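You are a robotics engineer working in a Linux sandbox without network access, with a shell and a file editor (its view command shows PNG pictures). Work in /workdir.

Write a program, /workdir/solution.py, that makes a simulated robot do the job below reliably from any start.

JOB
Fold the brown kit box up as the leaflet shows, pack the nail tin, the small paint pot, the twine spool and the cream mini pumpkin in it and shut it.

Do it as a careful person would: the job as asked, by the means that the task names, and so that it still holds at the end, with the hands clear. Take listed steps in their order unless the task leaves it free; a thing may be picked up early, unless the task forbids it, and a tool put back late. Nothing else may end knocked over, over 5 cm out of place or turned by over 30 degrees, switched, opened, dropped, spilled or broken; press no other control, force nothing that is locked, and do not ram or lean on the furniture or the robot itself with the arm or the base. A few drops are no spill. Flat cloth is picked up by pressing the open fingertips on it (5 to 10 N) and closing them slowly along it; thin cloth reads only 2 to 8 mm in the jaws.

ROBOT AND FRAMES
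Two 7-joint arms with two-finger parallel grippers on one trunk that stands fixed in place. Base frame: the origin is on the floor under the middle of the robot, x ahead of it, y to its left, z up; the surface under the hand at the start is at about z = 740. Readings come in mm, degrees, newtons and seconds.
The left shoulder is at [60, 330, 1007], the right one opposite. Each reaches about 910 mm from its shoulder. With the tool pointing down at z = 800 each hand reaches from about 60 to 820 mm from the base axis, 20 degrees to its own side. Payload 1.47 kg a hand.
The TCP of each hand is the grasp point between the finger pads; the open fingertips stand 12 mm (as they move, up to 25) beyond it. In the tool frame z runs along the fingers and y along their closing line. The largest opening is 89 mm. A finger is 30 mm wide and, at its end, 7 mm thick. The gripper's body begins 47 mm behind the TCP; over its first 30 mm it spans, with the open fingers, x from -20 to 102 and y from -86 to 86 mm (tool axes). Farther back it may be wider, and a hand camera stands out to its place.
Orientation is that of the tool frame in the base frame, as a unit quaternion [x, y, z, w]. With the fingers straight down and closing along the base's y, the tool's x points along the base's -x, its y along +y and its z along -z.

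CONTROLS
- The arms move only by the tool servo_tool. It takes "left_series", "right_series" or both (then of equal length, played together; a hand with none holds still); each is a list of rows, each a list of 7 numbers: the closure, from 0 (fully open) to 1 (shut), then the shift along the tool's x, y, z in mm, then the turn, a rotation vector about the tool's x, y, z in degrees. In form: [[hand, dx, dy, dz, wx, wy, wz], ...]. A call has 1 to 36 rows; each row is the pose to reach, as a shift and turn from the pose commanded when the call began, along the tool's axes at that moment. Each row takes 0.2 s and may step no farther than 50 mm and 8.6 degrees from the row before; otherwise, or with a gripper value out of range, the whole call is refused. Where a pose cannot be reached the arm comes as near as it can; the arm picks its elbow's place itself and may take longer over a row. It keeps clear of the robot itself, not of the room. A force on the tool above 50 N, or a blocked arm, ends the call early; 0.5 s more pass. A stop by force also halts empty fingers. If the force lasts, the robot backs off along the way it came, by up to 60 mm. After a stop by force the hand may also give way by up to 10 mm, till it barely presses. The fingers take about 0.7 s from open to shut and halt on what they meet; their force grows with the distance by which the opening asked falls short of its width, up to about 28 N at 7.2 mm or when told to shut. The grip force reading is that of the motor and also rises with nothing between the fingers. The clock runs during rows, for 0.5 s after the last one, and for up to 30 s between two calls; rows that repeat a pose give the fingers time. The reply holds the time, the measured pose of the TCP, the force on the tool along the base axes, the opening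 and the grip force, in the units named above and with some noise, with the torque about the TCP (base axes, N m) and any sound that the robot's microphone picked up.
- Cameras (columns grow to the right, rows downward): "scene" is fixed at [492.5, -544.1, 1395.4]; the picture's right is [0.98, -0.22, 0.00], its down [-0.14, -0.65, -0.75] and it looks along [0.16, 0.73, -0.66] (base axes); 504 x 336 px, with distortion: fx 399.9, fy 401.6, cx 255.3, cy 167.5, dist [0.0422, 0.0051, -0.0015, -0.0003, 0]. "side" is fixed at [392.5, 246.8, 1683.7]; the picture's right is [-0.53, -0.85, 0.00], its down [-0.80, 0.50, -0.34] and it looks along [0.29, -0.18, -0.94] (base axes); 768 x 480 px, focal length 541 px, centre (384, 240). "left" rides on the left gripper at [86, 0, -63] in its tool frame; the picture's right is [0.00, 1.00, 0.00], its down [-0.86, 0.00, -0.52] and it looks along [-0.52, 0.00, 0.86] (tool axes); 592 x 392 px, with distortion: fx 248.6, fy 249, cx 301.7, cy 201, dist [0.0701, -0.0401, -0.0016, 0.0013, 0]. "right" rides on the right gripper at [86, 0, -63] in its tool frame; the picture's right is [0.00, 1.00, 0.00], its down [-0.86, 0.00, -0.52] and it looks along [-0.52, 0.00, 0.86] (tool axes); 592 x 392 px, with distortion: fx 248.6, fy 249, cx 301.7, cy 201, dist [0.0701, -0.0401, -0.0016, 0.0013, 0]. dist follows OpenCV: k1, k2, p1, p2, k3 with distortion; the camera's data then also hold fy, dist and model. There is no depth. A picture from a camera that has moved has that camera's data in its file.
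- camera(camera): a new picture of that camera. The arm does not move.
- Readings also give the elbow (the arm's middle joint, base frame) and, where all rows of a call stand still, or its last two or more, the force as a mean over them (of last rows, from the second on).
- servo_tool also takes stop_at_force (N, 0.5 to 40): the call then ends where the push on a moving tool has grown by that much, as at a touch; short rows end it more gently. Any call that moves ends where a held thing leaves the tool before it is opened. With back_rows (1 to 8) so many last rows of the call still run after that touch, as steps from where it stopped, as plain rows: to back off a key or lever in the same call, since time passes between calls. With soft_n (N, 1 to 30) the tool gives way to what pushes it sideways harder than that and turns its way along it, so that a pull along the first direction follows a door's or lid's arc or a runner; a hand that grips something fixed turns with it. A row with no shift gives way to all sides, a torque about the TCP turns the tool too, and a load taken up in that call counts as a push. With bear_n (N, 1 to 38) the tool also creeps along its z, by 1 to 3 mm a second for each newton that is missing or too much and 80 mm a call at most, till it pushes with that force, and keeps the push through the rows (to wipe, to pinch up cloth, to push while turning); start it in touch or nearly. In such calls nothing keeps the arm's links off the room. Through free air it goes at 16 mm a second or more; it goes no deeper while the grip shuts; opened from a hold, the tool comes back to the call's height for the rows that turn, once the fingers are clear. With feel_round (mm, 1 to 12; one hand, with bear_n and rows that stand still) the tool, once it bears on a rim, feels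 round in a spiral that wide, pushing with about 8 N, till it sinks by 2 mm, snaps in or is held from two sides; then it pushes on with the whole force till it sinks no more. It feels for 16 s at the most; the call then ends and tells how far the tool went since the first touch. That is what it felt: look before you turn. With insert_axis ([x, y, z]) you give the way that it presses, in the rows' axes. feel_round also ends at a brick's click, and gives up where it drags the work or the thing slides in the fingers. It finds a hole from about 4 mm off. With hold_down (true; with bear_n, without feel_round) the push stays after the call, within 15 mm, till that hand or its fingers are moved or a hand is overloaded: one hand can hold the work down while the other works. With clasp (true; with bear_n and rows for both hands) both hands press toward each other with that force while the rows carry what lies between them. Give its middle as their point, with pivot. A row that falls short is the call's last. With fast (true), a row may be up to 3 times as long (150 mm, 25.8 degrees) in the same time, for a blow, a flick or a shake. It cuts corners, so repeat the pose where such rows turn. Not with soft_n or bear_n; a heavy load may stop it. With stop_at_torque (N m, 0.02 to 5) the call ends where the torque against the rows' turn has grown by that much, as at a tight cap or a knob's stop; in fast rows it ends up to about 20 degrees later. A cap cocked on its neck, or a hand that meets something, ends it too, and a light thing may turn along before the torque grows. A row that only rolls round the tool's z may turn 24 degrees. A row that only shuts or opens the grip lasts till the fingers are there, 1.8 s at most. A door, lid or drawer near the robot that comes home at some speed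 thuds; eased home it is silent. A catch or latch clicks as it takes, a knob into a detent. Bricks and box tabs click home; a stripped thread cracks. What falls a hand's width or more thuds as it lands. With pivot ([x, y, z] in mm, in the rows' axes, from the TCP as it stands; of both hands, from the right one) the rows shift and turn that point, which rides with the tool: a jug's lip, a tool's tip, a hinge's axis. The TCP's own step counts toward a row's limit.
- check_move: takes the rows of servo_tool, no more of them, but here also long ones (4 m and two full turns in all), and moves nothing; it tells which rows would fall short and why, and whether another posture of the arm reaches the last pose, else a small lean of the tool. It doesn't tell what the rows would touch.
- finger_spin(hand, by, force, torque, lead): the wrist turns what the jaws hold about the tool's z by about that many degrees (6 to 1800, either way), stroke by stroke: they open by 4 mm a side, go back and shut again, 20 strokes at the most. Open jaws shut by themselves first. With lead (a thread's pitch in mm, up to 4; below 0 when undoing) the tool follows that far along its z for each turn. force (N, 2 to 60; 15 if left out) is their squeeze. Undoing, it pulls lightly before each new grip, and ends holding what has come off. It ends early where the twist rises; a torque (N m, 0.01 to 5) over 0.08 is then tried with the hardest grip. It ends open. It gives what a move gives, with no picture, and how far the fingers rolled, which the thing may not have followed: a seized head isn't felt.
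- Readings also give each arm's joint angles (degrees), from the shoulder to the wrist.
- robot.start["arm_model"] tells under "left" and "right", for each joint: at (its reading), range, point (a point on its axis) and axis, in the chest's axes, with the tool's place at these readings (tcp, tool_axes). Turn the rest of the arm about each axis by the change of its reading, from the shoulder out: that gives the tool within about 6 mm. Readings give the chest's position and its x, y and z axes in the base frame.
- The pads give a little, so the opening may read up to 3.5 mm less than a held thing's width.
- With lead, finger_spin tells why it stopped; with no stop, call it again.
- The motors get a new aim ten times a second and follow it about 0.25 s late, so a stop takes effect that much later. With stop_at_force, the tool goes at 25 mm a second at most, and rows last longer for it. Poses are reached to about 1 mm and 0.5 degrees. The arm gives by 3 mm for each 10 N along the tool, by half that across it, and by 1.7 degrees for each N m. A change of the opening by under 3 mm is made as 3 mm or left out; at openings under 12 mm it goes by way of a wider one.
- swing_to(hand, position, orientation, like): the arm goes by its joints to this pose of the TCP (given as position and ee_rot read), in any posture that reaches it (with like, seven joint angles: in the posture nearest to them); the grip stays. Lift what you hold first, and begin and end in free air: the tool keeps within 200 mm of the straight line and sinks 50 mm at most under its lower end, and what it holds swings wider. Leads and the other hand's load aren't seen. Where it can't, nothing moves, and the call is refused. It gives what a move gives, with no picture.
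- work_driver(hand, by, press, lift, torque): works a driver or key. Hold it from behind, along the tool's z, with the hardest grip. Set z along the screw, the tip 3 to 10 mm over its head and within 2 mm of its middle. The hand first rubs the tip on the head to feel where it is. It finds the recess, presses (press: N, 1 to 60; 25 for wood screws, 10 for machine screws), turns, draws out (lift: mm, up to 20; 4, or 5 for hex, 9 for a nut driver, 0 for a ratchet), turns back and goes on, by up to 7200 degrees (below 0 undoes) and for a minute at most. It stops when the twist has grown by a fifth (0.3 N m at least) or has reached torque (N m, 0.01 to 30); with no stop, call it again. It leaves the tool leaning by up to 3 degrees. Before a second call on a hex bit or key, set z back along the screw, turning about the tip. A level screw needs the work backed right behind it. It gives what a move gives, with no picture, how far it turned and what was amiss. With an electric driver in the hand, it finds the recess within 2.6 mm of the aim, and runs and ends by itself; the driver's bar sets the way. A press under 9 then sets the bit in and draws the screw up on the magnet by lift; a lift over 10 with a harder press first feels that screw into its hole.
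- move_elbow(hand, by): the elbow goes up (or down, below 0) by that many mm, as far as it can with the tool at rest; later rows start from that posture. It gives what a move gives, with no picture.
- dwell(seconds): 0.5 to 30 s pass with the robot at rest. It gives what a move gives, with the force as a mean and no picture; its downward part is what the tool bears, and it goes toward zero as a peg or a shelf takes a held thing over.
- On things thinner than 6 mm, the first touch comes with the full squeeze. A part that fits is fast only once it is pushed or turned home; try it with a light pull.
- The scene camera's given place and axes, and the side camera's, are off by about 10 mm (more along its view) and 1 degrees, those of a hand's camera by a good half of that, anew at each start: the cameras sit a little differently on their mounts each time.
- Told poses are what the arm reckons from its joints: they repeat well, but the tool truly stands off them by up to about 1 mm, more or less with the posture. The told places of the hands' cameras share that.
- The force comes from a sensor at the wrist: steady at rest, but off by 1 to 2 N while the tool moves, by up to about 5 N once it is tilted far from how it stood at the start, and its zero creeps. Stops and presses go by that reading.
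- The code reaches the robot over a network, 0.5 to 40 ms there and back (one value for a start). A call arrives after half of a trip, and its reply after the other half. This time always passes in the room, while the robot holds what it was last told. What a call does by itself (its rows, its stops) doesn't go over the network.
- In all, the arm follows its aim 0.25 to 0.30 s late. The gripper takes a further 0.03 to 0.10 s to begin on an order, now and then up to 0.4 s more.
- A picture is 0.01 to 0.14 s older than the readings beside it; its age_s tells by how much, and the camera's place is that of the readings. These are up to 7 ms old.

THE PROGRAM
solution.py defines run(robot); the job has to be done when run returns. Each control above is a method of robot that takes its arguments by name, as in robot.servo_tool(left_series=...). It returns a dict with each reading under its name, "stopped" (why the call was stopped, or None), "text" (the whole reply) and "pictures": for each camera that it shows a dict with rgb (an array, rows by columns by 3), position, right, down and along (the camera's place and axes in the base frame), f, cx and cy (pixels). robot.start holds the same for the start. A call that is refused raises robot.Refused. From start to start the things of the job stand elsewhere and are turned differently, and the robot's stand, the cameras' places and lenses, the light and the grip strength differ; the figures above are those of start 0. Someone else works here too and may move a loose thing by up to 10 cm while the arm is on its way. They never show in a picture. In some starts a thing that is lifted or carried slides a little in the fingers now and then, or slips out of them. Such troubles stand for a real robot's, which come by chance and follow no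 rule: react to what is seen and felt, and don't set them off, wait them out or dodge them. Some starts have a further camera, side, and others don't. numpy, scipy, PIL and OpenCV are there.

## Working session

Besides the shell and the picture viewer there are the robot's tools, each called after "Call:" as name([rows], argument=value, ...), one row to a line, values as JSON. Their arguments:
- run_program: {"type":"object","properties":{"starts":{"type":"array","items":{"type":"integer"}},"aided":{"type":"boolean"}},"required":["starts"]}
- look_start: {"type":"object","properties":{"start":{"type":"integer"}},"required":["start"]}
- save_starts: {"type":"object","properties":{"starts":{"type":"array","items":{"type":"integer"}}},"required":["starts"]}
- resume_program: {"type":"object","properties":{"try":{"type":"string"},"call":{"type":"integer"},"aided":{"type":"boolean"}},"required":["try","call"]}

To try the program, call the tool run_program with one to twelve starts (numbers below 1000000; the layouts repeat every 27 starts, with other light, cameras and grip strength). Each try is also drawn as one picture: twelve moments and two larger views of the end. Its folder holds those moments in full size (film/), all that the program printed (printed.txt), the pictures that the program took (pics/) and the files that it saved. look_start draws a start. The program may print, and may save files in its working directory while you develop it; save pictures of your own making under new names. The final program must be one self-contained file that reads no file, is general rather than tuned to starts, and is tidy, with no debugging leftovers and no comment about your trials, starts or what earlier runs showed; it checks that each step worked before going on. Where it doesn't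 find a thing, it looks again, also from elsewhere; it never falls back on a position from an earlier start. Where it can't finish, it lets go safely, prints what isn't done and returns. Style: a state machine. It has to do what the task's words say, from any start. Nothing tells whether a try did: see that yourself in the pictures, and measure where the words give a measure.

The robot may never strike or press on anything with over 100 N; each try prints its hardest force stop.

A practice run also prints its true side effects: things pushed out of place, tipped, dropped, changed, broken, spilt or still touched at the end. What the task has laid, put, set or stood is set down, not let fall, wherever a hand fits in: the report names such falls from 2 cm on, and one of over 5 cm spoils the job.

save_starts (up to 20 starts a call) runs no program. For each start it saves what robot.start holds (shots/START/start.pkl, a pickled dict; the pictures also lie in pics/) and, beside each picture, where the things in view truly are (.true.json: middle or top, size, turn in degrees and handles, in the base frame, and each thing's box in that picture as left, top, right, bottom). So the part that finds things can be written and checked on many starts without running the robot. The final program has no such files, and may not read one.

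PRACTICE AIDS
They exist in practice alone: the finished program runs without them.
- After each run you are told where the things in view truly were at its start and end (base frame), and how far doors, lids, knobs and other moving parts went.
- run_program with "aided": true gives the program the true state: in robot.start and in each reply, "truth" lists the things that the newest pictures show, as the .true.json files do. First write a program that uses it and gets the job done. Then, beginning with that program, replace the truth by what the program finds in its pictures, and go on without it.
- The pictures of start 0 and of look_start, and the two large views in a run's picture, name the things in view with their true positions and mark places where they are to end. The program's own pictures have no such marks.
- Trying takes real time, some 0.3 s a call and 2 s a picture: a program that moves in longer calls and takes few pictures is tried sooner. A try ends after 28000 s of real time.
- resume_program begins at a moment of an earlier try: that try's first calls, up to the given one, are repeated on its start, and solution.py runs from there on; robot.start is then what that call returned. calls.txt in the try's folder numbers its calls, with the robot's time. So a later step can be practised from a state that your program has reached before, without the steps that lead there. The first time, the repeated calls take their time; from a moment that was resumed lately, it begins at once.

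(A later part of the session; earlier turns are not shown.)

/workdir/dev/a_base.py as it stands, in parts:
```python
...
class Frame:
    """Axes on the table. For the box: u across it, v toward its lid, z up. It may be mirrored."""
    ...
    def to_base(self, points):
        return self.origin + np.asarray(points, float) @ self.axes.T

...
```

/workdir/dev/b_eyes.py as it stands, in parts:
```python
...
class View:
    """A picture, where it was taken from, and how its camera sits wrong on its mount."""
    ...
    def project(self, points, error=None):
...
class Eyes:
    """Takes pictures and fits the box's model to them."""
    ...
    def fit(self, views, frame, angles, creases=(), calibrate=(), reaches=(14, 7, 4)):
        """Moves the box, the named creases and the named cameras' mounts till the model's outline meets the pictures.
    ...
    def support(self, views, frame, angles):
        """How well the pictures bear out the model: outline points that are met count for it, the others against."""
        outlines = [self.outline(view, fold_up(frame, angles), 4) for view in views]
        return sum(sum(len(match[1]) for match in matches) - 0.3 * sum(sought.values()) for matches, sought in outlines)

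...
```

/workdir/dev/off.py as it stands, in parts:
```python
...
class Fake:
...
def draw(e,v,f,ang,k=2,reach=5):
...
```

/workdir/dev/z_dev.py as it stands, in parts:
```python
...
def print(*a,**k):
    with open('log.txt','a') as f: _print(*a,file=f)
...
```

```bash
cd /workdir; cat runs/062_start25/log.txt | cut -c1-240; cat dev/off.py dev/ed.py dev/state.py dev/kin.py
```

```text
16s #8 survey1 [545.7 225.8] 15.7 met[95 88 88 89 86 85 58 52]  | d[-0.3 -1.3] 0.3 t0  edge 394.3 -0.19
  16s #8 things l tin[776. 429.]:0.67 e2.3 t pot[769. 175.]:0.68 e1.6 spool[803. -51.]:0.70 e2.2 mpkin[786.  38.]:0.75 e3.2
39s #21 look3 [488.5  74.8] 0.9 met[45 29 67 62]  | d[-0.5 -0.2] 0.1 t0  
51s #35 look4 [480.7  66.3] 0.2 met[44 29 69 59]  | d[-0.7 -0.7] -0.2 t0  
81s #52 look5 [481.4  66.6] 0.1 met[68 54 63 60] sN=79 | d[-0.4 -0.4] -0.1 t0 feN=-1 beN=-1 
117s #74 look6 [440.1  68.8] -0.7 met[57 41 67 55] sN=79 sF=75 | d[-0.1 -0.2] 0.7 t0 sF=75 feN=-1 feF=-1 beF=-1 
169s #103 look7 [440.7  68.4] -0.7 met[59 44 64 51] sN=80 sF=75 | d[-0.7 -0.6] -0.3 t0 sF=75 feN=83 feF=84 beF=-1 
224s #135 look8 [440.6  68.2] -0.8 met[58 42 56 50] sN=80 sF=75 | d[-0.6 -0.8] -0.2 t0 sF=75 feN=83 feF=83 beF=83 
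247s #151 look9 [441.6  68.4] -1.0 met[48 48 53 50] sN=79 sF=76 front=47 | d[-0.6  0.4] 0.0 t0 sF=74 feN=83 feF=84 beF=83 front=45 top=1 inner=1 
264s #163 look10 [442.6  68.7] -0.9 met[58 54 78 44] sN=92 sF=93 front=47 | d[-0.6 -0.3] -0.1 t0 sN=92 sF=92 feN=88 feF=88 beN=74 beF=74 top=1 inner=1 
!! 283 inner_wall:961 stopped in row 10 (left hand): the held thing left the tool; the commanded pose is now the measured one
  285s #170 shut: d[-0.6 -0.3] 0.9 t0 sN=92 sF=92 feN=90 feF=90 beN=69 beF=70 front=90 top=68 inner=112
!! 302 inner_wall:971 heard: click, click
  302s #182 clicks 2 [ 0.3  0.1 18.3]: d[-1.6 -0.2] -0.1 t0 sN=89 sF=89 feN=90 feF=90 beN=67 beF=66 front=90 top=81 inner=98
313s #193 look11 [442.1  67.9] -1.1 met[53 52 59 41]  | d[-1.1 -0.1] 0.1 t0 sF=89 feN=90 feF=90 beN=67 beF=66 front=90 top=81 inner=98 
  324s #199 ear: d[-2.1 -0.1] 0.1 t0 sN=89 sF=89 beN=167 beF=67 front=90 top=81 inner=99
  336s #204 ear: d[-0.1 -0.1] 0.1 t0 sN=89 sF=89 beN=96 beF=172 front=90 top=81 inner=99
  352s #210 back: d[-1.1 -1.1] 0.1 t1 sN=89 sF=89 beN=96 beF=98 front=90 top=81 inner=99 lid=14
  searched [np.float64(0.22285714285714286), np.float64(0.38858695652173914), np.float64(0.5032258064516129), np.float64(0.2618384401114206)]
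359s #218 look12 [443.3  68. ] -1.7 met[22 39 50 26] back=33 | d[-2.3  0.1] 0.7 t0 sN=89 sF=89 feF=90 beN=96 beF=98 front=90 top=81 inner=99 back=33 
  searched [np.float64(0.14835164835164835), np.float64(0.3935309973045822), np.float64(0.59), np.float64(0.23294117647058823)]
363s #224 look13 [509.4  64.8] -0.7 met[15 39 59 23] back=34 lid=-4 | d[-0.4 -0.2] 0.7 t0 sN=89 sF=89 feF=90 beN=96 beF=98 front=90 top=81 inner=100 back=32 
  377s #231 lid part: d[-1.4 -0.2] -0.3 t0 sN=89 sF=89 feF=90 beF=98 front=90 top=81 inner=100 lid=-1 wN=127
  395s #239 lid part: d[-1.4 -1.2] 0.7 t0 sN=89 sF=89 feF=90 beF=98 front=90 top=81 inner=100 wF=127
  searched [np.float64(0.1925133689839572), np.float64(0.39285714285714285), np.float64(0.6166666666666667), np.float64(0.22458628841607564)]
405s #246 look14 [509.6  65.2] -0.4 met[19 39 62 22] back=35 wN=71 wF=75 | d[-0.6  0.2] 0.4 t0 sN=89 sF=89 feF=90 beN=96 beF=98 front=90 top=81 inner=100 back=33 
  416s #251 lid part: d[-0.6 -0.8] 0.4 t0 sN=89 sF=89 feF=90 front=90 top=80 inner=100 wN=72 wF=72 flap=139
428s #260 look15 [509.3  65. ] -0.3 met[48 46 51 49] back=9 flap=78 | d[-0.3  0. ] 0.3 t0 sF=89 feF=90 beF=98 front=90 top=79 inner=100 back=10 lid=-1 wN=72 wF=72 flap=79 
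  432s #266 things l tin[776. 427.]:0.63 e3.8 t pot[769. 175.]:0.73 e2.0 spool[803. -50.]:0.70 e1.4 mpkin[784.  37.]:0.84 e1.6
  458s #281 touch True 0.5 w43.9
  461s #284 packed Grasp(name='twine spool', hand='right', heading=np.float64(20.618336428981117), tilt=26) off [0.5 1.2] z[743.0, 777.0] t0
  473s #293 aim cream mini pumpkin was [783.7  35.8] seen None 0.80 true [734.0, 6.0, 758.0]
Trouble in pick: the cream mini pumpkin is no longer where it was
482s #302 look22 [509.2  64.9] -0.4 met[47 59 65 50] sF=88 front=90 top=56 inner=-1 back=10 lid=-2 wF=71 flap=78 | d[-0.2 -1.1] 0.4 t0 sF=89 beF=98 front=90 top=79 inner=100 back=10 lid=-1 wN=72 wF=72 flap=79 
  489s #308 things l tin[776. 427.]:0.59 e3.7 t pot[769. 175.]:0.74 e1.9 mpkin[733.   4.]:0.85 e1.1
  518s #323 touch True 0.1 w43.9
  520s #326 packed Grasp(name='cream mini pumpkin', hand='left', heading=np.float64(-25.83545860739783), tilt=14) off [-0.  -1.9] z[743.0, 780.0] t0
  544s #342 touch True 0.9 w39.6
  547s #345 packed Grasp(name='small paint pot', hand='left', heading=np.float64(-12.32582876552877), tilt=10) off [-0.  -1.3] z[743.0, 778.0] t0
  573s #362 touch True 2.1 w49.2
  575s #365 packed Grasp(name='nail tin', hand='left', heading=np.float64(7.747336446967391), tilt=8) off [ 0.6 -2.3] z[743.0, 769.0] t0
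579s #371 look33 [509.3  65.3] -0.3 met[42 56 65 49] back=10 | d[-0.3 -0.7] 0.3 t0 sF=89 feF=90 beF=98 front=90 top=79 inner=100 back=10 lid=-1 wN=72 wF=72 flap=79 
  600s #380 raised: d[ 0.7 -0.7] 0.3 t0 sN=90 beN=96 front=90 top=79 inner=100 back=91 lid=36 wN=72 wF=72 flap=79
  602s #386 probe raised [0.3 0. ] -0.4 lid=37 met[37 59 29 63] d[ 0.7 -0.7] 0.3 t0 sN=90 beN=96 beF=98 front=90 top=79 inner=100 back=91 lid=36 wN=72 wF=72 flap=79
  608s #389 by: d[-0.4 -2.7] 0.3 t0 sN=90 sF=89 beN=96 beF=98 top=79 inner=100 back=91 lid=35 wN=72 wF=72 flap=79
  610s #391 near: d[ 0.6 -3.7] 0.3 t0 sN=90 beN=96 beF=98 front=90 top=79 inner=100 back=91 lid=37 wN=72 wF=72 flap=79
  618s #394 wings: d[-2.4 -6.7] -1.7 t0 sN=90 sF=89 beN=96 beF=98 front=90 top=79 inner=100 lid=66 wN=88 wF=87 flap=79
  618s #398 probe wings [-2.1 -5.9] -1.9 lid=67 met[35 37 61 70] d[-2.4 -6.7] -1.7 t0 sN=90 sF=89 beN=96 beF=98 front=90 top=79 inner=100 back=91 lid=66 wN=88 wF=87 flap=79
  629s #405 front: d[-2.4 -7.7] -1.7 t0 sN=90 sF=89 front=90 top=79 inner=100 back=91 lid=68 wN=88 wF=87 flap=79
  633s #407 flap in: d[-0.4 -5.7] -0.7 t0 sN=90 sF=89 front=90 top=79 inner=100 back=88 lid=80 wN=88 wF=87 flap=121
643s #415 look36 [509.2  69.1] -0.9 met[48 73 59 68]  | d[-0.2 -0.9] -0.1 t0 sN=90 sF=89 front=90 top=79 inner=100 back=91 lid=90 wN=88 wF=88 flap=90 
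Trouble in tuck_flap: the far wing is not home
645s #421 look37 [509.7  68.4] -0.9 met[50 47 66 62] sF=90 front=89 top=34 inner=-0 back=91 lid=83 wF=78 flap=73 | d[-0.7 -1.6] -0.1 t0 sN=90 sF=89 front=90 top=79 inner=100 back=91 lid=90 wN=88 wF=88 flap=90 
  670s #430 raised: d[-0.7 -1.6] -0.1 t0 sN=92 sF=90 front=90 top=79 inner=100 back=91 lid=92 wN=88 wF=88 flap=89
  673s #436 probe raised [11.6  2.8] -1.1 lid=73 met[30 20 22 65] d[11.3  0.3] -1.1 t0 sN=92 sF=90 feF=90 beF=95 front=90 top=79 inner=100 back=88 lid=94 wN=88 wF=88 flap=86
  680s #439 by: d[11.3  0.3] -1.1 t0 sN=92 sF=90 feF=90 beF=95 front=90 top=79 inner=100 back=88 lid=94 wN=88 wF=88 flap=86
  682s #441 near: d[11.3  0.3] -1.1 t0 sN=92 sF=90 feF=90 beF=95 front=90 top=79 inner=100 back=88 lid=94 wN=88 wF=88 flap=86
  690s #444 wings: d[11.3  0.3] -1.1 t0 sN=92 sF=90 feF=90 beF=95 front=90 top=79 inner=100 back=88 lid=94 wN=88 wF=88 flap=86
  690s #448 probe wings [11.3  2. ] -1.5 lid=82 met[30  2 68 73] d[11.3  0.3] -1.1 t0 sN=92 sF=90 feF=90 beF=95 front=90 top=79 inner=100 back=88 lid=94 wN=88 wF=88 flap=86
  700s #455 front: d[11.3  0.3] -1.1 t0 sN=92 sF=90 beF=95 front=90 top=79 inner=100 back=88 lid=94 wN=88 wF=88 flap=86
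  705s #457 flap in: d[11.3  0.3] -1.1 t0 sN=92 sF=90 beF=95 front=90 top=79 inner=100 back=88 lid=94 wN=88 wF=88 flap=86
715s #465 look40 [521.8  67.2] -2.1 met[50 45 61 68]  | d[-0.8 -1.8] 0.1 t0 sN=92 sF=90 beF=95 front=90 top=79 inner=100 back=88 lid=94 wN=88 wF=88 flap=86 
Trouble in tuck_flap: the lid is not home
717s #471 look41 [522.2  67.4] -1.9 met[56 38 66 66] sF=91 front=89 top=36 inner=-1 back=88 lid=84 wF=80 flap=61 | d[-1.2 -1.6] -0.1 t0 sN=92 sF=90 front=90 top=79 inner=100 back=88 lid=94 wN=88 wF=88 flap=86 
  741s #480 raised: d[-1.2 -1.6] -0.1 t0 sN=91 sF=90 front=90 top=79 inner=100 back=91 lid=92 wN=88 wF=88 flap=88
  744s #486 probe raised [ 1.7 -2.3] -0.0 lid=70 met[25 17  8 62] d[ 0.7 -3.6] -0.1 t0 sN=90 sF=90 feF=90 beF=96 front=90 top=79 inner=100 back=90 lid=92 wN=88 wF=88 flap=88
  751s #489 by: d[ 0.7 -3.6] -0.1 t0 sN=90 sF=90 feF=90 beF=96 front=90 top=79 inner=100 back=90 lid=92 wN=88 wF=88 flap=88
  753s #491 near: d[ 0.7 -3.6] -0.1 t0 sN=90 sF=90 feF=90 beF=96 front=90 top=79 inner=100 back=90 lid=92 wN=88 wF=88 flap=88
  761s #494 wings: d[ 0.7 -3.6] -0.1 t0 sN=90 sF=90 feF=90 beF=96 front=90 top=79 inner=100 back=90 lid=92 wN=88 wF=88 flap=88
  761s #498 probe wings [ 1.3 -2.3] -0.1 lid=83 met[24  3 64 60] d[ 0.7 -3.6] -0.1 t0 sN=90 sF=90 feF=90 beF=96 front=90 top=79 inner=100 back=90 lid=92 wN=88 wF=88 flap=88
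  772s #505 front: d[ 0.7 -3.6] -0.1 t0 sN=90 sF=90 beF=96 front=90 top=79 inner=100 back=90 lid=92 wN=88 wF=88 flap=88
  776s #507 flap in: d[ 0.7 -3.6] -0.1 t0 sN=90 sF=90 beF=96 front=90 top=79 inner=100 back=90 lid=92 wN=88 wF=88 flap=88
786s #515 look44 [523.9  69.6] -1.9 met[61 46 59 73]  | d[-0.9 -1.4] -0.1 t0 sN=90 sF=90 beF=96 front=90 top=79 inner=100 back=90 lid=92 wN=88 wF=88 flap=88 
Trouble in tuck_flap: the lid is not home
Not done: shutting the box.
import sys; sys.path.insert(0,'/workdir/dev')
import pickle,json,glob,time
exec(open('/workdir/dev/a_base.py').read()); exec(open('/workdir/dev/b_eyes.py').read())
np.set_printoptions(precision=1,suppress=True,linewidth=200)
def truth(s):
    th={}
    for f in glob.glob(f'/workdir/shots/{s}/pics/*.true.json'):
        for t in json.load(open(f))['things']: th[t['name'].replace('brown kit box','').strip() or 'box']=t
    return th
def start(s): return pickle.load(open(f'/workdir/shots/{s}/start.pkl','rb'))
class Fake:
    def __init__(s,st): s.start=st
def tframe(b):
    yaw=b['yaw']; m=1 if cosd(yaw)>0 else -1
    return Frame(b['centre'][0],b['centre'][1],(yaw if m>0 else yaw%360-180),m)
def draw(e,v,f,ang,k=2,reach=5):
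    im=cv2.resize(v.rgb.clip(0,255).astype(np.uint8)[...,::-1],None,fx=k,fy=k,interpolation=cv2.INTER_CUBIC).copy()
    pl=fold_up(f,ang)
    for n,(M,t) in pl.items():
        for p in v.project(RIMS[n][0]@M.T+t): cv2.circle(im,tuple(((p+.5)*k).astype(int)),1,(255,0,0),-1)
    for m in e.outline(v,pl,reach)[0]:
        for p in m[3]: cv2.circle(im,tuple(((p+.5)*k).astype(int)),1,(0,0,255),-1)
    return im
class Ed:
    def __init__(s,p): s.p='/workdir/dev/'+p; s.s=open(s.p).read()
    def rep(s,a,b):
        assert s.s.count(a)>=1,a
        s.s=s.s.replace(a,b,1); return s
    def block(s,a,b,new):
        i=s.s.index(a); j=s.s.index(b,i) if b else len(s.s)
        s.s=s.s[:i]+new+s.s[j:]; return s
    def save(s): open(s.p,'w').write(s.s)
# state.py RUNDIR_GLOB CALL -> prints a python literal with the state at the last look before CALL
import sys,glob,pickle
d=glob.glob(f'/workdir/runs/{sys.argv[1]}')[0]; c=int(sys.argv[2])
best=None
for f in sorted(glob.glob(d+'/look*.pkl')):
    x=pickle.load(open(f,'rb'))
    if x['call']<=c: best=x
print('Dev.STATE='+repr(pickle.dumps({k:best.get(k) for k in ('box','angles','errors','balance','edge','fixed','things','packed')})))
import pickle, numpy as np
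from scipy.spatial.transform import Rotation as Rot
from scipy.optimize import least_squares
M=pickle.load(open('/workdir/shots/15/start.pkl','rb'))['arm_model']
def fk(h,q):
    m=M[h]; R=np.eye(3); t=np.zeros(3); pts=[]
    for a,p,ax,qq in zip(m['at'],m['point'],m['axis'],q):
        p=np.array(p); pts.append(R@p+t)
        r=Rot.from_rotvec(np.array(ax)*np.radians(qq-a)).as_matrix()
        t=t+R@(p-r@p); R=R@r
    o=np.array([0,0,1007.1])
    return R@np.array(m['tcp'])+t+o, R@np.array(m['tool_axes']).T, np.array(pts)+o
def ik(h,p,R,q0,w=.02):
    lo,hi=np.array(M[h]['range']).T; q0=np.clip(q0,lo+1,hi-1)
    def f(q):
        a,B,_=fk(h,q); return np.r_[a-p,Rot.from_matrix(B.T@R).as_rotvec(degrees=True)*4,w*(q-q0)]
    r=least_squares(f,q0,bounds=(lo,hi)); return r.x,np.linalg.norm(r.fun[:6])
if __name__=='__main__':
    np.set_printoptions(precision=1,suppress=True)
    for x in (360,460,560,660,740):
        for cam in ([1,0,0],[0,1,0],[0,-1,0]):
            z=np.array([0,0,-1.]); R=np.column_stack([cam,np.cross(z,cam),z])
            print(x,cam,*ik('right',np.array([x,-330,780.]),R,np.array([0,10,0,100,0,70,-90*cam[1]])))
```

```bash
cd /workdir; ls runs/061_start25/*.pkl runs/061_start18/*.pkl; cat runs/061_start25/log.txt | cut -c1-200; cat dev/v.py dev/ds.py; cat > /tmp/m.py <<'EOF'
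import pickle,cv2,numpy as np,glob
ims=[]
for r in ('061_start25','061_start18'):
    f=sorted(glob.glob(f'/workdir/runs/{r}/find*.pkl'))[-1]
    d=pickle.load(open(f,'rb'))
    ims.append(np.vstack([np.hstack([p['rgb'] for c,p in d['pics'][:2]]),np.hstack([p['rgb'] for c,p in d['pics'][2:]])]))
    print(f,[(c,np.round(p['position'])) for c,p in d['pics']]); print({k:(v['centre'],v.get('tilt'),v.get('size')) for k,v in d['th'].items() if 'now' not in v})
cv2.imwrite('/workdir/pics/fallen.png',np.vstack(ims)[...,::-1])
EOF
python3 /tmp/m.py
```

```text
runs/061_start18/aim22.pkl
runs/061_start18/aim23.pkl
runs/061_start18/aim24.pkl
runs/061_start18/find05.pkl
runs/061_start18/find13.pkl
runs/061_start18/find21.pkl
runs/061_start18/look01.pkl
runs/061_start18/look03.pkl
runs/061_start18/look04.pkl
runs/061_start18/look12.pkl
runs/061_start18/look20.pkl
runs/061_start18/look25.pkl
runs/061_start25/aim13.pkl
runs/061_start25/find05.pkl
runs/061_start25/find15.pkl
runs/061_start25/find23.pkl
runs/061_start25/find25.pkl
runs/061_start25/find27.pkl
runs/061_start25/find29.pkl
runs/061_start25/find31.pkl
runs/061_start25/find33.pkl
runs/061_start25/look01.pkl
runs/061_start25/look03.pkl
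runs/061_start25/look04.pkl
runs/061_start25/look14.pkl
runs/061_start25/look22.pkl
runs/061_start25/look24.pkl
runs/061_start25/look26.pkl
runs/061_start25/look28.pkl
runs/061_start25/look30.pkl
runs/061_start25/look32.pkl
16s #8 survey1 [545.5 226.2] 15.8 met[94 89 88 88 86 87 60 55]  | d[-0.3 -0.9] 0.2 t0  edge 394.7 -0.11
  16s #8 things l tin[775. 430.]:0.67 e1.5 t pot[769. 176.]:0.68 e1.2 spool[804. -51.]:0.70 e1.8 mpkin[786.  38.]:0.75 e3.1
42s #22 look3 [487.8  74.9] 0.7 met[44 35 67 63]  | d[-0.8 -0.1] 0.3 t0  
55s #36 look4 [481.4  66.6] 0.0 met[45 27 68 60]  | d[-0.4 -0.4] -0.0 t0  
  60s #42 things l tin[776. 427.]:0.63 e4.0 t pot[769. 175.]:0.67 e1.8 spool[803. -50.]:0.70 e1.3 mpkin[784.  38.]:0.82 e1.2
  88s #56 touch True -0.4 w43.9
  90s #59 packed Grasp(name='twine spool', hand='right', heading=np.float64(20.62217703801356), tilt=26) off [-0.4 -2.4] z[743.0, 777.0] t0
  120s #75 touch True 0.7 w43.9
  123s #78 packed Grasp(name='cream mini pumpkin', hand='left', heading=np.float64(-21.969262074255926), tilt=22) off [ 0.5 -1.4] z[743.0, 780.0] t0
  129s #84 aim small paint pot was [769.7 175.4] seen [787.1 128.6] 0.41 true [787.0, 129.0, 758.0]
Trouble in pick: the small paint pot is no longer where it was
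137s #93 look14 [481.4  66.7] 0.0 met[42 33 73 61]  | d[-0.4 -0.3] -0.0 t0  
  142s #99 things l tin[776. 427.]:0.61 e4.0 t pot[788. 128.]:0.77 e1.1
  168s #113 touch True 2.1 w39.6
  170s #116 packed Grasp(name='small paint pot', hand='left', heading=np.float64(-15.498717746173229), tilt=16) off [ 0.5 -1.3] z[743.0, 778.0] t0
!! 192 place:1204 stopped in row 6 (left hand): the held thing left the tool; the commanded pose is now the measured one
Trouble in place: stopped in row 6 (left hand): the held thing left the tool; the commanded pose is now the measured one
201s #140 look22 [481.5  66.4] 0.0 met[37 29 64 57]  | d[-0.5 -0.6] -0.0 t0  
  205s #146 things 
Trouble in find: the nail tin is not to be seen
209s #152 look24 [481.4  66.4] 0.0 met[41 30 64 56]  | d[-0.4 -0.6] -0.0 t0  
  213s #158 things 
Trouble in find: the nail tin is not to be seen
218s #164 look26 [481.5  66.3] 0.0 met[39 27 64 57]  | d[-0.5 -0.7] -0.0 t0  
  223s #170 things 
Trouble in find: the nail tin is not to be seen
228s #176 look28 [481.9  66.2] 0.1 met[34 24 63 54]  | d[-0.9 -0.8] -0.1 t0  
  231s #182 things 
Trouble in find: the nail tin is not to be seen
236s #188 look30 [481.2  66.2] 0.0 met[37 27 64 56]  | d[-0.2 -0.8] -0.0 t0  
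  240s #194 things 
Trouble in find: the nail tin is not to be seen
245s #200 look32 [481.5  66.4] 0.1 met[41 27 64 55]  | d[-0.5 -0.6] -0.1 t0  
  249s #206 things 
Trouble in find: the nail tin is not to be seen
Not done: packing, shutting the box. Not in the box: nail tin.
import cv2,glob,sys,numpy as np
# v.py pattern scale [ncols]: newest run's pictures matching pattern
run=sorted(glob.glob('/workdir/runs/*'))[-1] if len(sys.argv)<5 else glob.glob('/workdir/runs/'+sys.argv[4]+'*')[0]
fs=sorted(sum([glob.glob(f'{run}/pics/*{p}.png') for p in sys.argv[1].split(',')],[])); k=float(sys.argv[2]); n=int(sys.argv[3]) if len(sys.argv)>3 else 2
ims=[cv2.resize(cv2.imread(f),(int(592*k),int(392*k)),interpolation=cv2.INTER_CUBIC) for f in fs]
for im,f in zip(ims,fs): cv2.putText(im,f.split('/')[-1],(5,18),0,.6,(0,0,255),2)
ims+=[ims[0]*0]*(-len(ims)%n)
cv2.imwrite('/workdir/pics/a.png',np.vstack([np.hstack(ims[i:i+n]) for i in range(0,len(ims),n)])); print(run,[f.split('/')[-1] for f in fs])
exec(open('/workdir/dev/off.py').read())
def dataset(starts=(12,28,29,34,40,48,49,52)):
    for s in starts:
        D=pickle.load(open(f'/workdir/runs/060_start{s}/items.pkl','rb'))
        for d in D['data']:
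            yield s,d['tag'],[View(c,p,D['errors'][c],D['balance'][c]) for c,p in d['pics']],d['th'],D
/workdir/runs/061_start25/find33.pkl [('left', array([608., 212., 991.])), ('right', array([ 607., -139.,  991.])), ('left', array([ 741.,  270., 1082.])), ('right', array([ 741., -271., 1082.]))]Traceback (most recent call last):
  File "/tmp/m.py", line 7, in <module>
    print(f,[(c,np.round(p['position'])) for c,p in d['pics']]); print({k:(v['centre'],v.get('tilt'),v.get('size')) for k,v in d['th'].items() if 'now' not in v})
                                                                           ~^^^^^^^^^^
KeyError: 'centre'
```

View /workdir/pics/fallen.png

```text
The path /workdir/pics/fallen.png does not exist. Please provide a valid path.
```

```bash
cd /workdir; cat > /tmp/m.py <<'EOF'
import pickle,cv2,numpy as np,glob
ims=[]
for r,n in (('061_start25','find23'),('061_start18','find21')):
    d=pickle.load(open(f'/workdir/runs/{r}/{n}.pkl','rb'))
    ims.append(np.vstack([np.hstack([p['rgb'] for c,p in d['pics'][:2]]),np.hstack([p['rgb'] for c,p in d['pics'][2:]])]))
    print([(c,np.round(p['position'])) for c,p in d['pics']])
    for k,v in d['th'].items():
        if 'now' not in v: print('  ',k,{a:v.get(a) for a in ('centre','tilt','size','yaw','foot_top_z')})
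cv2.imwrite('/workdir/pics/fallen.png',np.vstack(ims)[...,::-1])
EOF
python3 /tmp/m.py
```

```text
[('left', array([608., 213., 991.])), ('right', array([ 607., -139.,  992.])), ('left', array([ 681.,  180., 1082.])), ('right', array([ 680., -179., 1082.]))]
   box {'centre': [481.0, 67.0, 741.0], 'tilt': 0, 'size': [173.0, 163.0, 3.0], 'yaw': -180.0, 'foot_top_z': [740.0, 743.0]}
   nail tin {'centre': [626.0, 54.0, 765.0], 'tilt': 100, 'size': [50.0, 50.0, 26.0], 'yaw': 91.0, 'foot_top_z': [730.0, 800.0]}
   inside {'centre': None, 'tilt': None, 'size': [146.0, 126.0], 'yaw': -180.0, 'foot_top_z': None}
   small paint pot {'centre': [519.0, 34.0, 761.0], 'tilt': 0, 'size': [40.0, 40.0, 35.0], 'yaw': -103.0, 'foot_top_z': [743.0, 778.0]}
   twine spool {'centre': [444.0, 91.0, 760.0], 'tilt': 0, 'size': [45.0, 45.0, 34.0], 'yaw': 169.0, 'foot_top_z': [743.0, 777.0]}
   cream mini pumpkin {'centre': [445.0, 34.0, 761.0], 'tilt': 0, 'size': [46.0, 44.0, 37.0], 'yaw': 92.0, 'foot_top_z': [743.0, 780.0]}
   kit box leaflet {'centre': [968.0, 109.0, 873.0], 'tilt': 0, 'size': [420.0, 193.0, 265.0], 'yaw': -87.0, 'foot_top_z': [740.0, 1005.0]}
   napkin holder {'centre': [580.0, -455.0, 774.0], 'tilt': 0, 'size': [270.0, 270.0, 68.0], 'yaw': -90.0, 'foot_top_z': [740.0, 808.0]}
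   wagon pumpkin {'centre': [745.0, 680.0, 766.0], 'tilt': 0, 'size': [52.0, 52.0, 52.0], 'yaw': -90.0, 'foot_top_z': [740.0, 792.0]}
   stake side {'centre': [585.0, 650.0, 769.0], 'tilt': 0, 'size': [9.0, 156.0, 53.0], 'yaw': -90.0, 'foot_top_z': [743.0, 796.0]}
   small wheel {'centre': [637.0, 710.0, 769.0], 'tilt': 90, 'size': [43.0, 43.0, 24.0], 'yaw': 0.0, 'foot_top_z': [747.0, 790.0]}
   wheel rack {'centre': [585.0, 680.0, 748.0], 'tilt': 0, 'size': [100.0, 200.0, 16.0], 'yaw': -90.0, 'foot_top_z': [740.0, 756.0]}
[('left', array([657., 214., 991.])), ('right', array([ 660., -135.,  992.])), ('left', array([ 680.,  181., 1082.])), ('right', array([ 681., -178., 1084.]))]
   box {'centre': [532.0, 67.0, 741.0], 'tilt': 0, 'size': [173.0, 163.0, 3.0], 'yaw': -180.0, 'foot_top_z': [740.0, 743.0]}
   nail tin {'centre': [569.0, 34.0, 756.0], 'tilt': 0, 'size': [50.0, 50.0, 26.0], 'yaw': -61.0, 'foot_top_z': [743.0, 769.0]}
   inside {'centre': None, 'tilt': None, 'size': [146.0, 126.0], 'yaw': -180.0, 'foot_top_z': None}
   small paint pot {'centre': [697.0, 94.0, 760.0], 'tilt': 87, 'size': [40.0, 40.0, 35.0], 'yaw': -131.0, 'foot_top_z': [731.0, 788.0]}
   twine spool {'centre': [495.0, 32.0, 760.0], 'tilt': 0, 'size': [45.0, 45.0, 34.0], 'yaw': -54.0, 'foot_top_z': [743.0, 777.0]}
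   cream mini pumpkin {'centre': [495.0, 87.0, 761.0], 'tilt': 0, 'size': [46.0, 44.0, 37.0], 'yaw': 128.0, 'foot_top_z': [743.0, 780.0]}
   stake side {'centre': [635.0, 600.0, 769.0], 'tilt': 0, 'size': [9.0, 156.0, 53.0], 'yaw': -90.0, 'foot_top_z': [743.0, 796.0]}
   kit box leaflet {'centre': [1004.0, 150.0, 873.0], 'tilt': 0, 'size': [420.0, 193.0, 265.0], 'yaw': -95.0, 'foot_top_z': [740.0, 1005.0]}
   napkin holder {'centre': [630.0, -505.0, 774.0], 'tilt': 0, 'size': [270.0, 270.0, 68.0], 'yaw': -90.0, 'foot_top_z': [740.0, 808.0]}
```

View /workdir/pics/fallen.png

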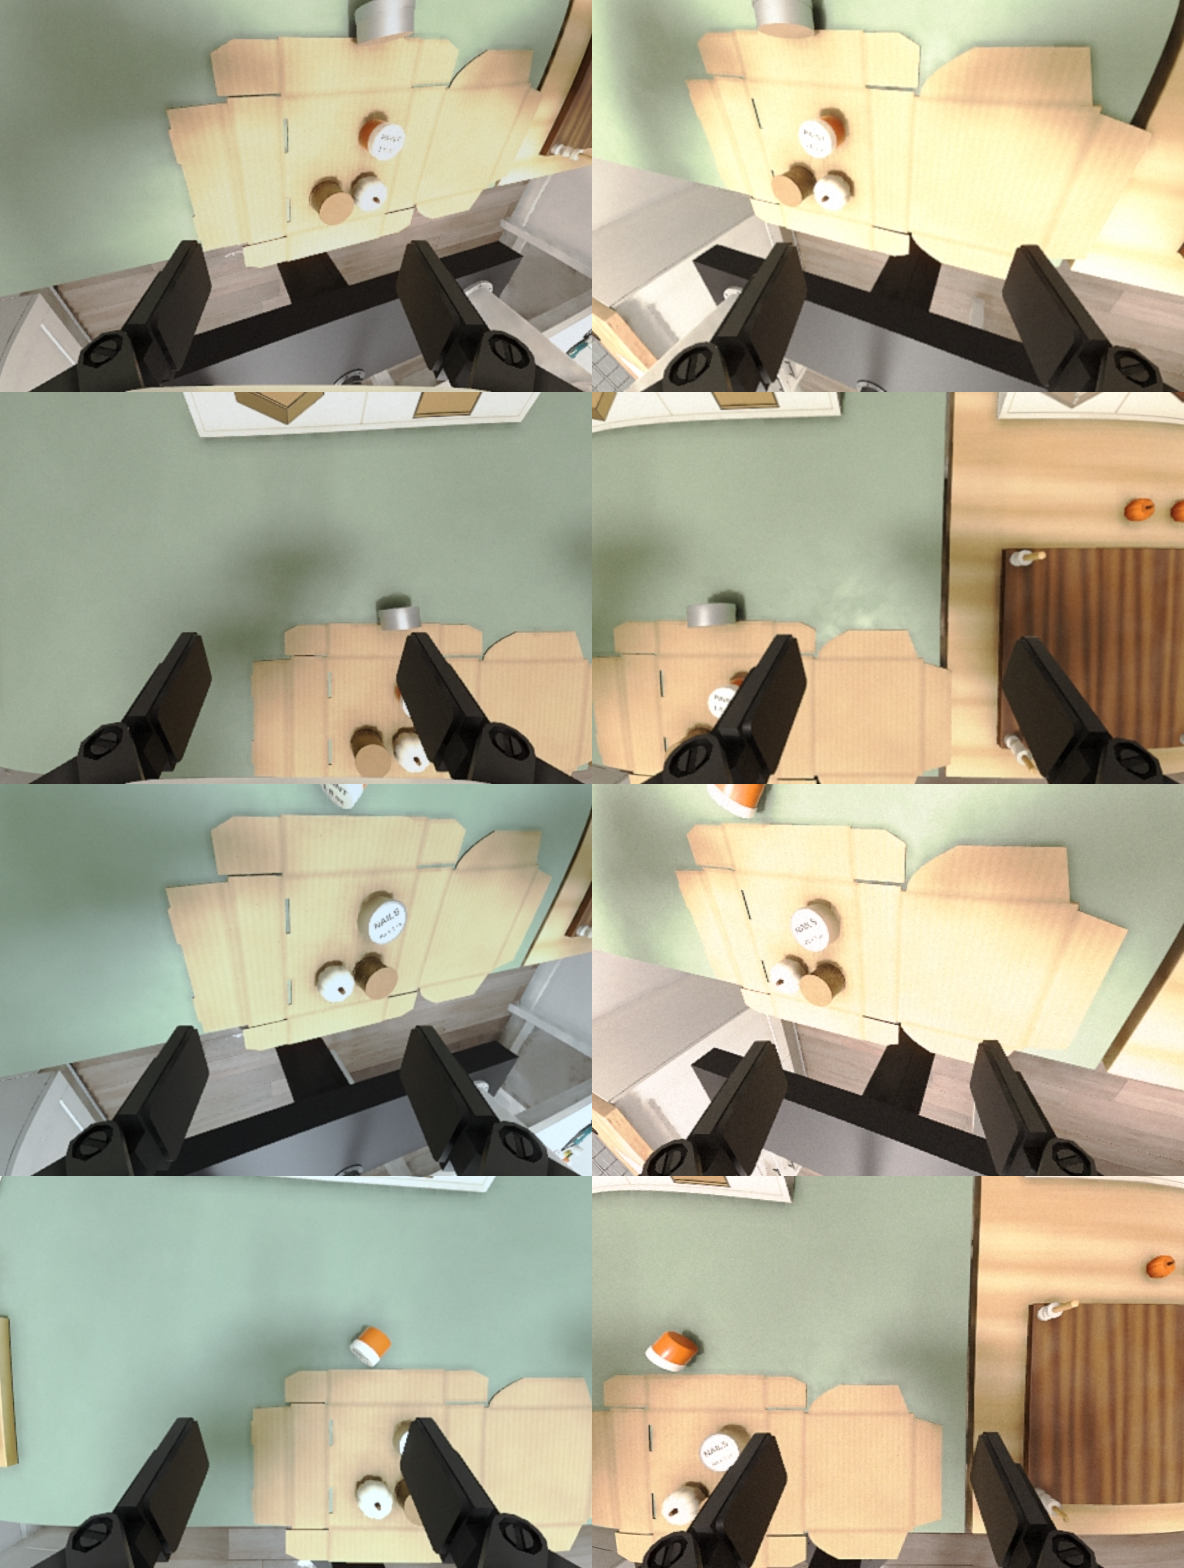

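```bash
cd /workdir; cat > /tmp/t.py <<'EOF'
exec(open('/workdir/dev/off.py').read())
def fr(v): return Frame(*v['origin'][:2],v['heading'],v['mirror'])
def load(f):
    d=pickle.load(open(f,'rb')); e=Eyes(Fake({'pictures':d['errors']})); e.errors=d['errors']; e.balance=d['balance']; e.edge=fr(d['edge'])
    return d,e,[View(c,p,e.errors[c],e.balance[c]) for c,p in d['pics']]
for f in sorted(glob.glob('/workdir/runs/062*/look*.pkl')+glob.glob('/workdir/runs/062*/probe*.pkl')):
    d,e,vs=load(f)
    T=d['true'][1]
    if T.get('back wall',0)<80: continue
    ang={**d['angles'],'wall top':83,'inner wall':97,'front wall':90,'back wall':90}
    tl=T['lid']; ang['lid']=90 if tl>80 else 68 if tl>50 else 36
    if tl>80: ang.update({'flap':89,'near wing':88,'far wing':88})
    b=fr(d['box'])
    out=[]
    for sub in (vs,[v for v in vs if v.camera!='side']):
        b2,a2,met=e.fit(sub,b,ang,('lid',))
        sup=[int(e.support(sub,b2,{**ang,'lid':l})) for l in (0,20,36,50,60,68,76,83,90)]
        fl=[int(e.support(sub,b2,{**ang,'flap':l})) for l in (0,25,50,89)]
        out.append(f"lid={a2['lid']:.0f} met{np.mean(met):.2f} {sup} fl{fl}")
    print(f[14:],f'true {tl:.0f}',len(vs),' || '.join(out if len(vs)>3 else out[:1]))
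EOF
python3 /tmp/t.py
```

```text
062_start12/look40.pkl true 90 4 lid=87 met0.70 [409, 506, 492, 563, 597, 605, 631, 752, 826] fl[551, 721, 697, 826] || lid=87 met0.72 [296, 283, 270, 347, 371, 377, 408, 537, 638] fl[431, 603, 581, 638]
062_start12/probe38.pkl true 36 4 lid=37 met0.53 [205, 415, 567, 422, 372, 343, 258, 254, 248] fl[514, 514, 514, 546] || lid=37 met0.47 [114, 228, 332, 223, 185, 154, 61, 53, 54] fl[280, 280, 279, 312]
062_start12/probe39.pkl true 66 4 lid=67 met0.37 [143, 232, 219, 265, 313, 397, 274, 248, 215] fl[168, 203, 211, 372] || lid=67 met0.24 [26, 26, 11, 23, 65, 131, 25, 13, 4] fl[31, 68, 71, 128]
062_start17/look31.pkl true 91 4 lid=87 met0.53 [471, 468, 465, 520, 583, 583, 598, 660, 722] fl[503, 627, 612, 722] || lid=87 met0.51 [207, 188, 186, 238, 264, 262, 287, 364, 436] fl[281, 402, 379, 436]
062_start17/probe29.pkl true 36 4 lid=37 met0.36 [88, 217, 319, 245, 129, 120, 116, 116, 115] fl[291, 289, 289, 332] || lid=37 met0.31 [7, 82, 137, 76, 32, 26, -10, -12, 1] fl[111, 112, 111, 151]
062_start17/probe30.pkl true 66 4 lid=67 met0.44 [377, 383, 369, 429, 403, 459, 411, 389, 348] fl[370, 387, 371, 503] || lid=66 met0.41 [171, 159, 142, 165, 175, 224, 142, 149, 121] fl[175, 192, 175, 227]
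062_start20/look40.pkl true 91 4 lid=88 met0.73 [367, 359, 370, 554, 539, 561, 578, 626, 671] fl[491, 572, 594, 671] || lid=88 met0.67 [174, 165, 172, 348, 306, 311, 334, 381, 450] fl[335, 410, 399, 450]
062_start20/probe38.pkl true 36 4 lid=37 met0.44 [51, 126, 300, 131, 58, 57, 90, 49, 95] fl[207, 226, 228, 272] || lid=37 met0.39 [-13, 56, 188, 23, 0, -17, -9, -16, 9] fl[96, 115, 116, 161]
062_start20/probe39.pkl true 67 4 lid=68 met0.57 [264, 273, 285, 400, 436, 554, 481, 408, 392] fl[414, 448, 440, 585] || lid=68 met0.50 [135, 137, 138, 217, 274, 387, 268, 245, 238] fl[284, 320, 310, 372]
062_start22/look32.pkl true 91 4 lid=84 met0.45 [282, 262, 276, 335, 322, 361, 464, 553, 578] fl[297, 402, 442, 578] || lid=85 met0.47 [141, 35, 40, 95, 79, 104, 195, 303, 335] fl[136, 239, 285, 335]
062_start22/probe30.pkl true 36 4 lid=38 met0.42 [-13, 165, 306, 177, 110, 92, 41, 26, 73] fl[260, 256, 256, 312] || lid=38 met0.33 [-125, -26, 52, -33, -82, -105, -151, -182, -114] fl[8, 4, 5, 55]
062_start22/probe31.pkl true 66 4 lid=67 met0.46 [142, 272, 272, 307, 420, 525, 376, 313, 287] fl[253, 301, 290, 490] || lid=67 met0.41 [8, 52, 45, 69, 157, 256, 125, 67, 54] fl[100, 147, 131, 229]
062_start25/look36.pkl true 90 4 lid=84 met0.54 [202, 253, 225, 318, 318, 334, 397, 478, 492] fl[301, 364, 440, 492] || lid=46 met0.37 [144, 51, 76, 155, 147, 170, 248, 324, 336] fl[152, 223, 293, 336]
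062_start25/look37.pkl true 90 4 lid=84 met0.54 [216, 271, 241, 343, 347, 363, 446, 533, 493] fl[320, 346, 427, 493] || lid=83 met0.53 [147, 49, 69, 167, 152, 173, 260, 362, 318] fl[168, 204, 273, 318]
062_start25/look40.pkl true 94 4 lid=83 met0.53 [209, 261, 218, 338, 329, 354, 451, 537, 522] fl[322, 395, 465, 522] || lid=83 met0.49 [137, 44, 51, 162, 141, 166, 248, 352, 343] fl[156, 227, 299, 343]
062_start25/look41.pkl true 94 4 lid=83 met0.51 [221, 267, 234, 345, 326, 353, 437, 525, 531] fl[318, 397, 460, 531] || lid=83 met0.46 [150, 49, 68, 168, 140, 172, 246, 346, 352] fl[165, 233, 309, 352]
062_start25/look44.pkl true 92 4 lid=83 met0.54 [227, 270, 244, 343, 331, 353, 438, 549, 539] fl[325, 386, 467, 539] || lid=84 met0.51 [155, 53, 78, 168, 149, 175, 256, 373, 364] fl[179, 250, 325, 364]
062_start25/probe34.pkl true 36 4 lid=38 met0.47 [49, 242, 376, 221, 157, 92, 45, 22, 55] fl[306, 307, 309, 363] || lid=39 met0.42 [28, 90, 207, 110, 68, -7, -56, -78, -54] fl[141, 141, 141, 195]
062_start25/probe35.pkl true 66 4 lid=67 met0.50 [158, 302, 287, 317, 359, 479, 327, 227, 244] fl[330, 402, 385, 466] || lid=67 met0.44 [86, 136, 120, 138, 170, 276, 144, 58, 68] fl[130, 179, 168, 263]
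062_start25/probe38.pkl true 94 4 lid=88 met0.37 [114, 186, 137, 142, 140, 205, 240, 340, 336] fl[240, 253, 299, 336] || lid=88 met0.33 [34, 13, -3, -6, -15, 24, 46, 160, 191] fl[128, 134, 182, 191]
062_start25/probe39.pkl true 94 4 lid=83 met0.43 [335, 409, 346, 337, 305, 326, 392, 457, 421] fl[185, 234, 325, 421] || lid=83 met0.33 [261, 190, 181, 169, 115, 133, 196, 264, 249] fl[69, 107, 202, 249]
062_start25/probe42.pkl true 92 4 lid=88 met0.40 [119, 165, 115, 127, 133, 178, 260, 349, 367] fl[283, 287, 329, 367] || lid=88 met0.32 [59, 0, -15, -12, -16, 6, 92, 182, 224] fl[165, 172, 211, 224]
062_start25/probe43.pkl true 92 4 lid=89 met0.44 [275, 341, 286, 285, 251, 281, 356, 423, 407] fl[159, 244, 307, 407] || lid=89 met0.36 [208, 126, 124, 114, 69, 79, 153, 224, 232] fl[45, 129, 192, 232]
062_start3/look31.pkl true 91 4 lid=87 met0.69 [426, 414, 397, 492, 533, 558, 569, 652, 736] fl[473, 618, 620, 736] || lid=87 met0.62 [158, 141, 120, 208, 220, 231, 249, 345, 452] fl[251, 396, 392, 452]
062_start3/probe29.pkl true 37 4 lid=38 met0.55 [172, 315, 449, 332, 237, 205, 201, 160, 144] fl[398, 398, 398, 423] || lid=38 met0.51 [63, 167, 252, 157, 124, 98, 58, 26, 20] fl[201, 202, 200, 221]
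062_start3/probe30.pkl true 67 4 lid=67 met0.37 [152, 162, 170, 206, 218, 250, 195, 162, 160] fl[179, 179, 173, 250] || lid=67 met0.23 [-31, -32, -34, -39, -19, 5, -64, -44, -51] fl[-26, -25, -33, 10]
062_start8/look32.pkl true 90 4 lid=87 met0.78 [593, 571, 572, 691, 698, 707, 721, 821, 960] fl[691, 867, 846, 960] || lid=87 met0.75 [310, 278, 278, 390, 369, 376, 403, 520, 666] fl[452, 628, 603, 666]
062_start8/probe30.pkl true 37 4 lid=37 met0.49 [202, 368, 434, 379, 286, 266, 270, 236, 207] fl[429, 430, 432, 454] || lid=38 met0.48 [112, 215, 250, 215, 182, 165, 133, 94, 69] fl[248, 249, 247, 270]
062_start8/probe31.pkl true 67 4 lid=68 met0.52 [360, 373, 373, 438, 422, 521, 432, 419, 374] fl[394, 428, 391, 504] || lid=68 met0.43 [146, 152, 150, 166, 182, 273, 169, 202, 146] fl[186, 219, 178, 256]
```

```bash
cd /workdir; cat > /tmp/t2.py <<'EOF'
exec(open('/tmp/t.py').read().split("for f in sorted")[0])
ims=[]
for f in ('062_start25/look36','062_start22/look32'):
    d,e,vs=load(f'/workdir/runs/{f}.pkl'); b=fr(d['true'][0]); ang={**d['angles'],**{k:v for k,v in d['true'][1].items()}}
    print(d['true'][1],d['th']['lid'])
    row=[]
    for v in vs:
        im=draw(e,v,b,ang,4,4); c=((v.project(b.to_base((0,0,25)))+.5)*4).astype(int); r=int(4*v.focal[0]*170/np.linalg.norm(v.position-b.origin))
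        im=cv2.copyMakeBorder(im,900,900,900,900,0)[c[1]+900-r:c[1]+900+r,c[0]+900-r:c[0]+900+r]
        row.append(cv2.resize(im,(480,480),interpolation=cv2.INTER_AREA))
    ims.append(np.hstack(row))
cv2.imwrite('/workdir/pics/a.png',np.vstack(ims))
EOF
python3 /tmp/t2.py
```

```text
{'near front ear': 89.6, 'near side': 89.6, 'near wing': 87.8, 'front wall': 89.5, 'wall top': 78.8, 'inner wall': 100.2, 'near back ear': 96.1, 'back wall': 90.7, 'flap': 90.2, 'lid': 90.2, 'far front ear': 89.6, 'far side': 89.3, 'far back ear': 97.8, 'far wing': 87.7} {'name': 'brown kit box lid', 'centre': [509.0, 65.0, 788.0], 'moves': 'turns', 'axis': [-1.0, 0.01, 0.0], 'pivot': [508.0, -11.0, 789.0], 'now': 90.2, 'shut_open': [90.0, 0.0], 'seen': 642.6}
{'near front ear': 89.6, 'near wing': 87.7, 'near side': 89.4, 'near back ear': 97.3, 'lid': 90.9, 'flap': 89.5, 'front wall': 89.5, 'wall top': 80.8, 'inner wall': 98.2, 'back wall': 90.4, 'far front ear': 89.6, 'far side': 89.4, 'far wing': 87.7, 'far back ear': 94.4} {'name': 'brown kit box lid', 'centre': [508.0, 67.0, 788.0], 'moves': 'turns', 'axis': [-1.0, 0.02, 0.0], 'pivot': [507.0, -10.0, 789.0], 'now': 90.9, 'shut_open': [90.0, 0.0], 'seen': 603.7}
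```

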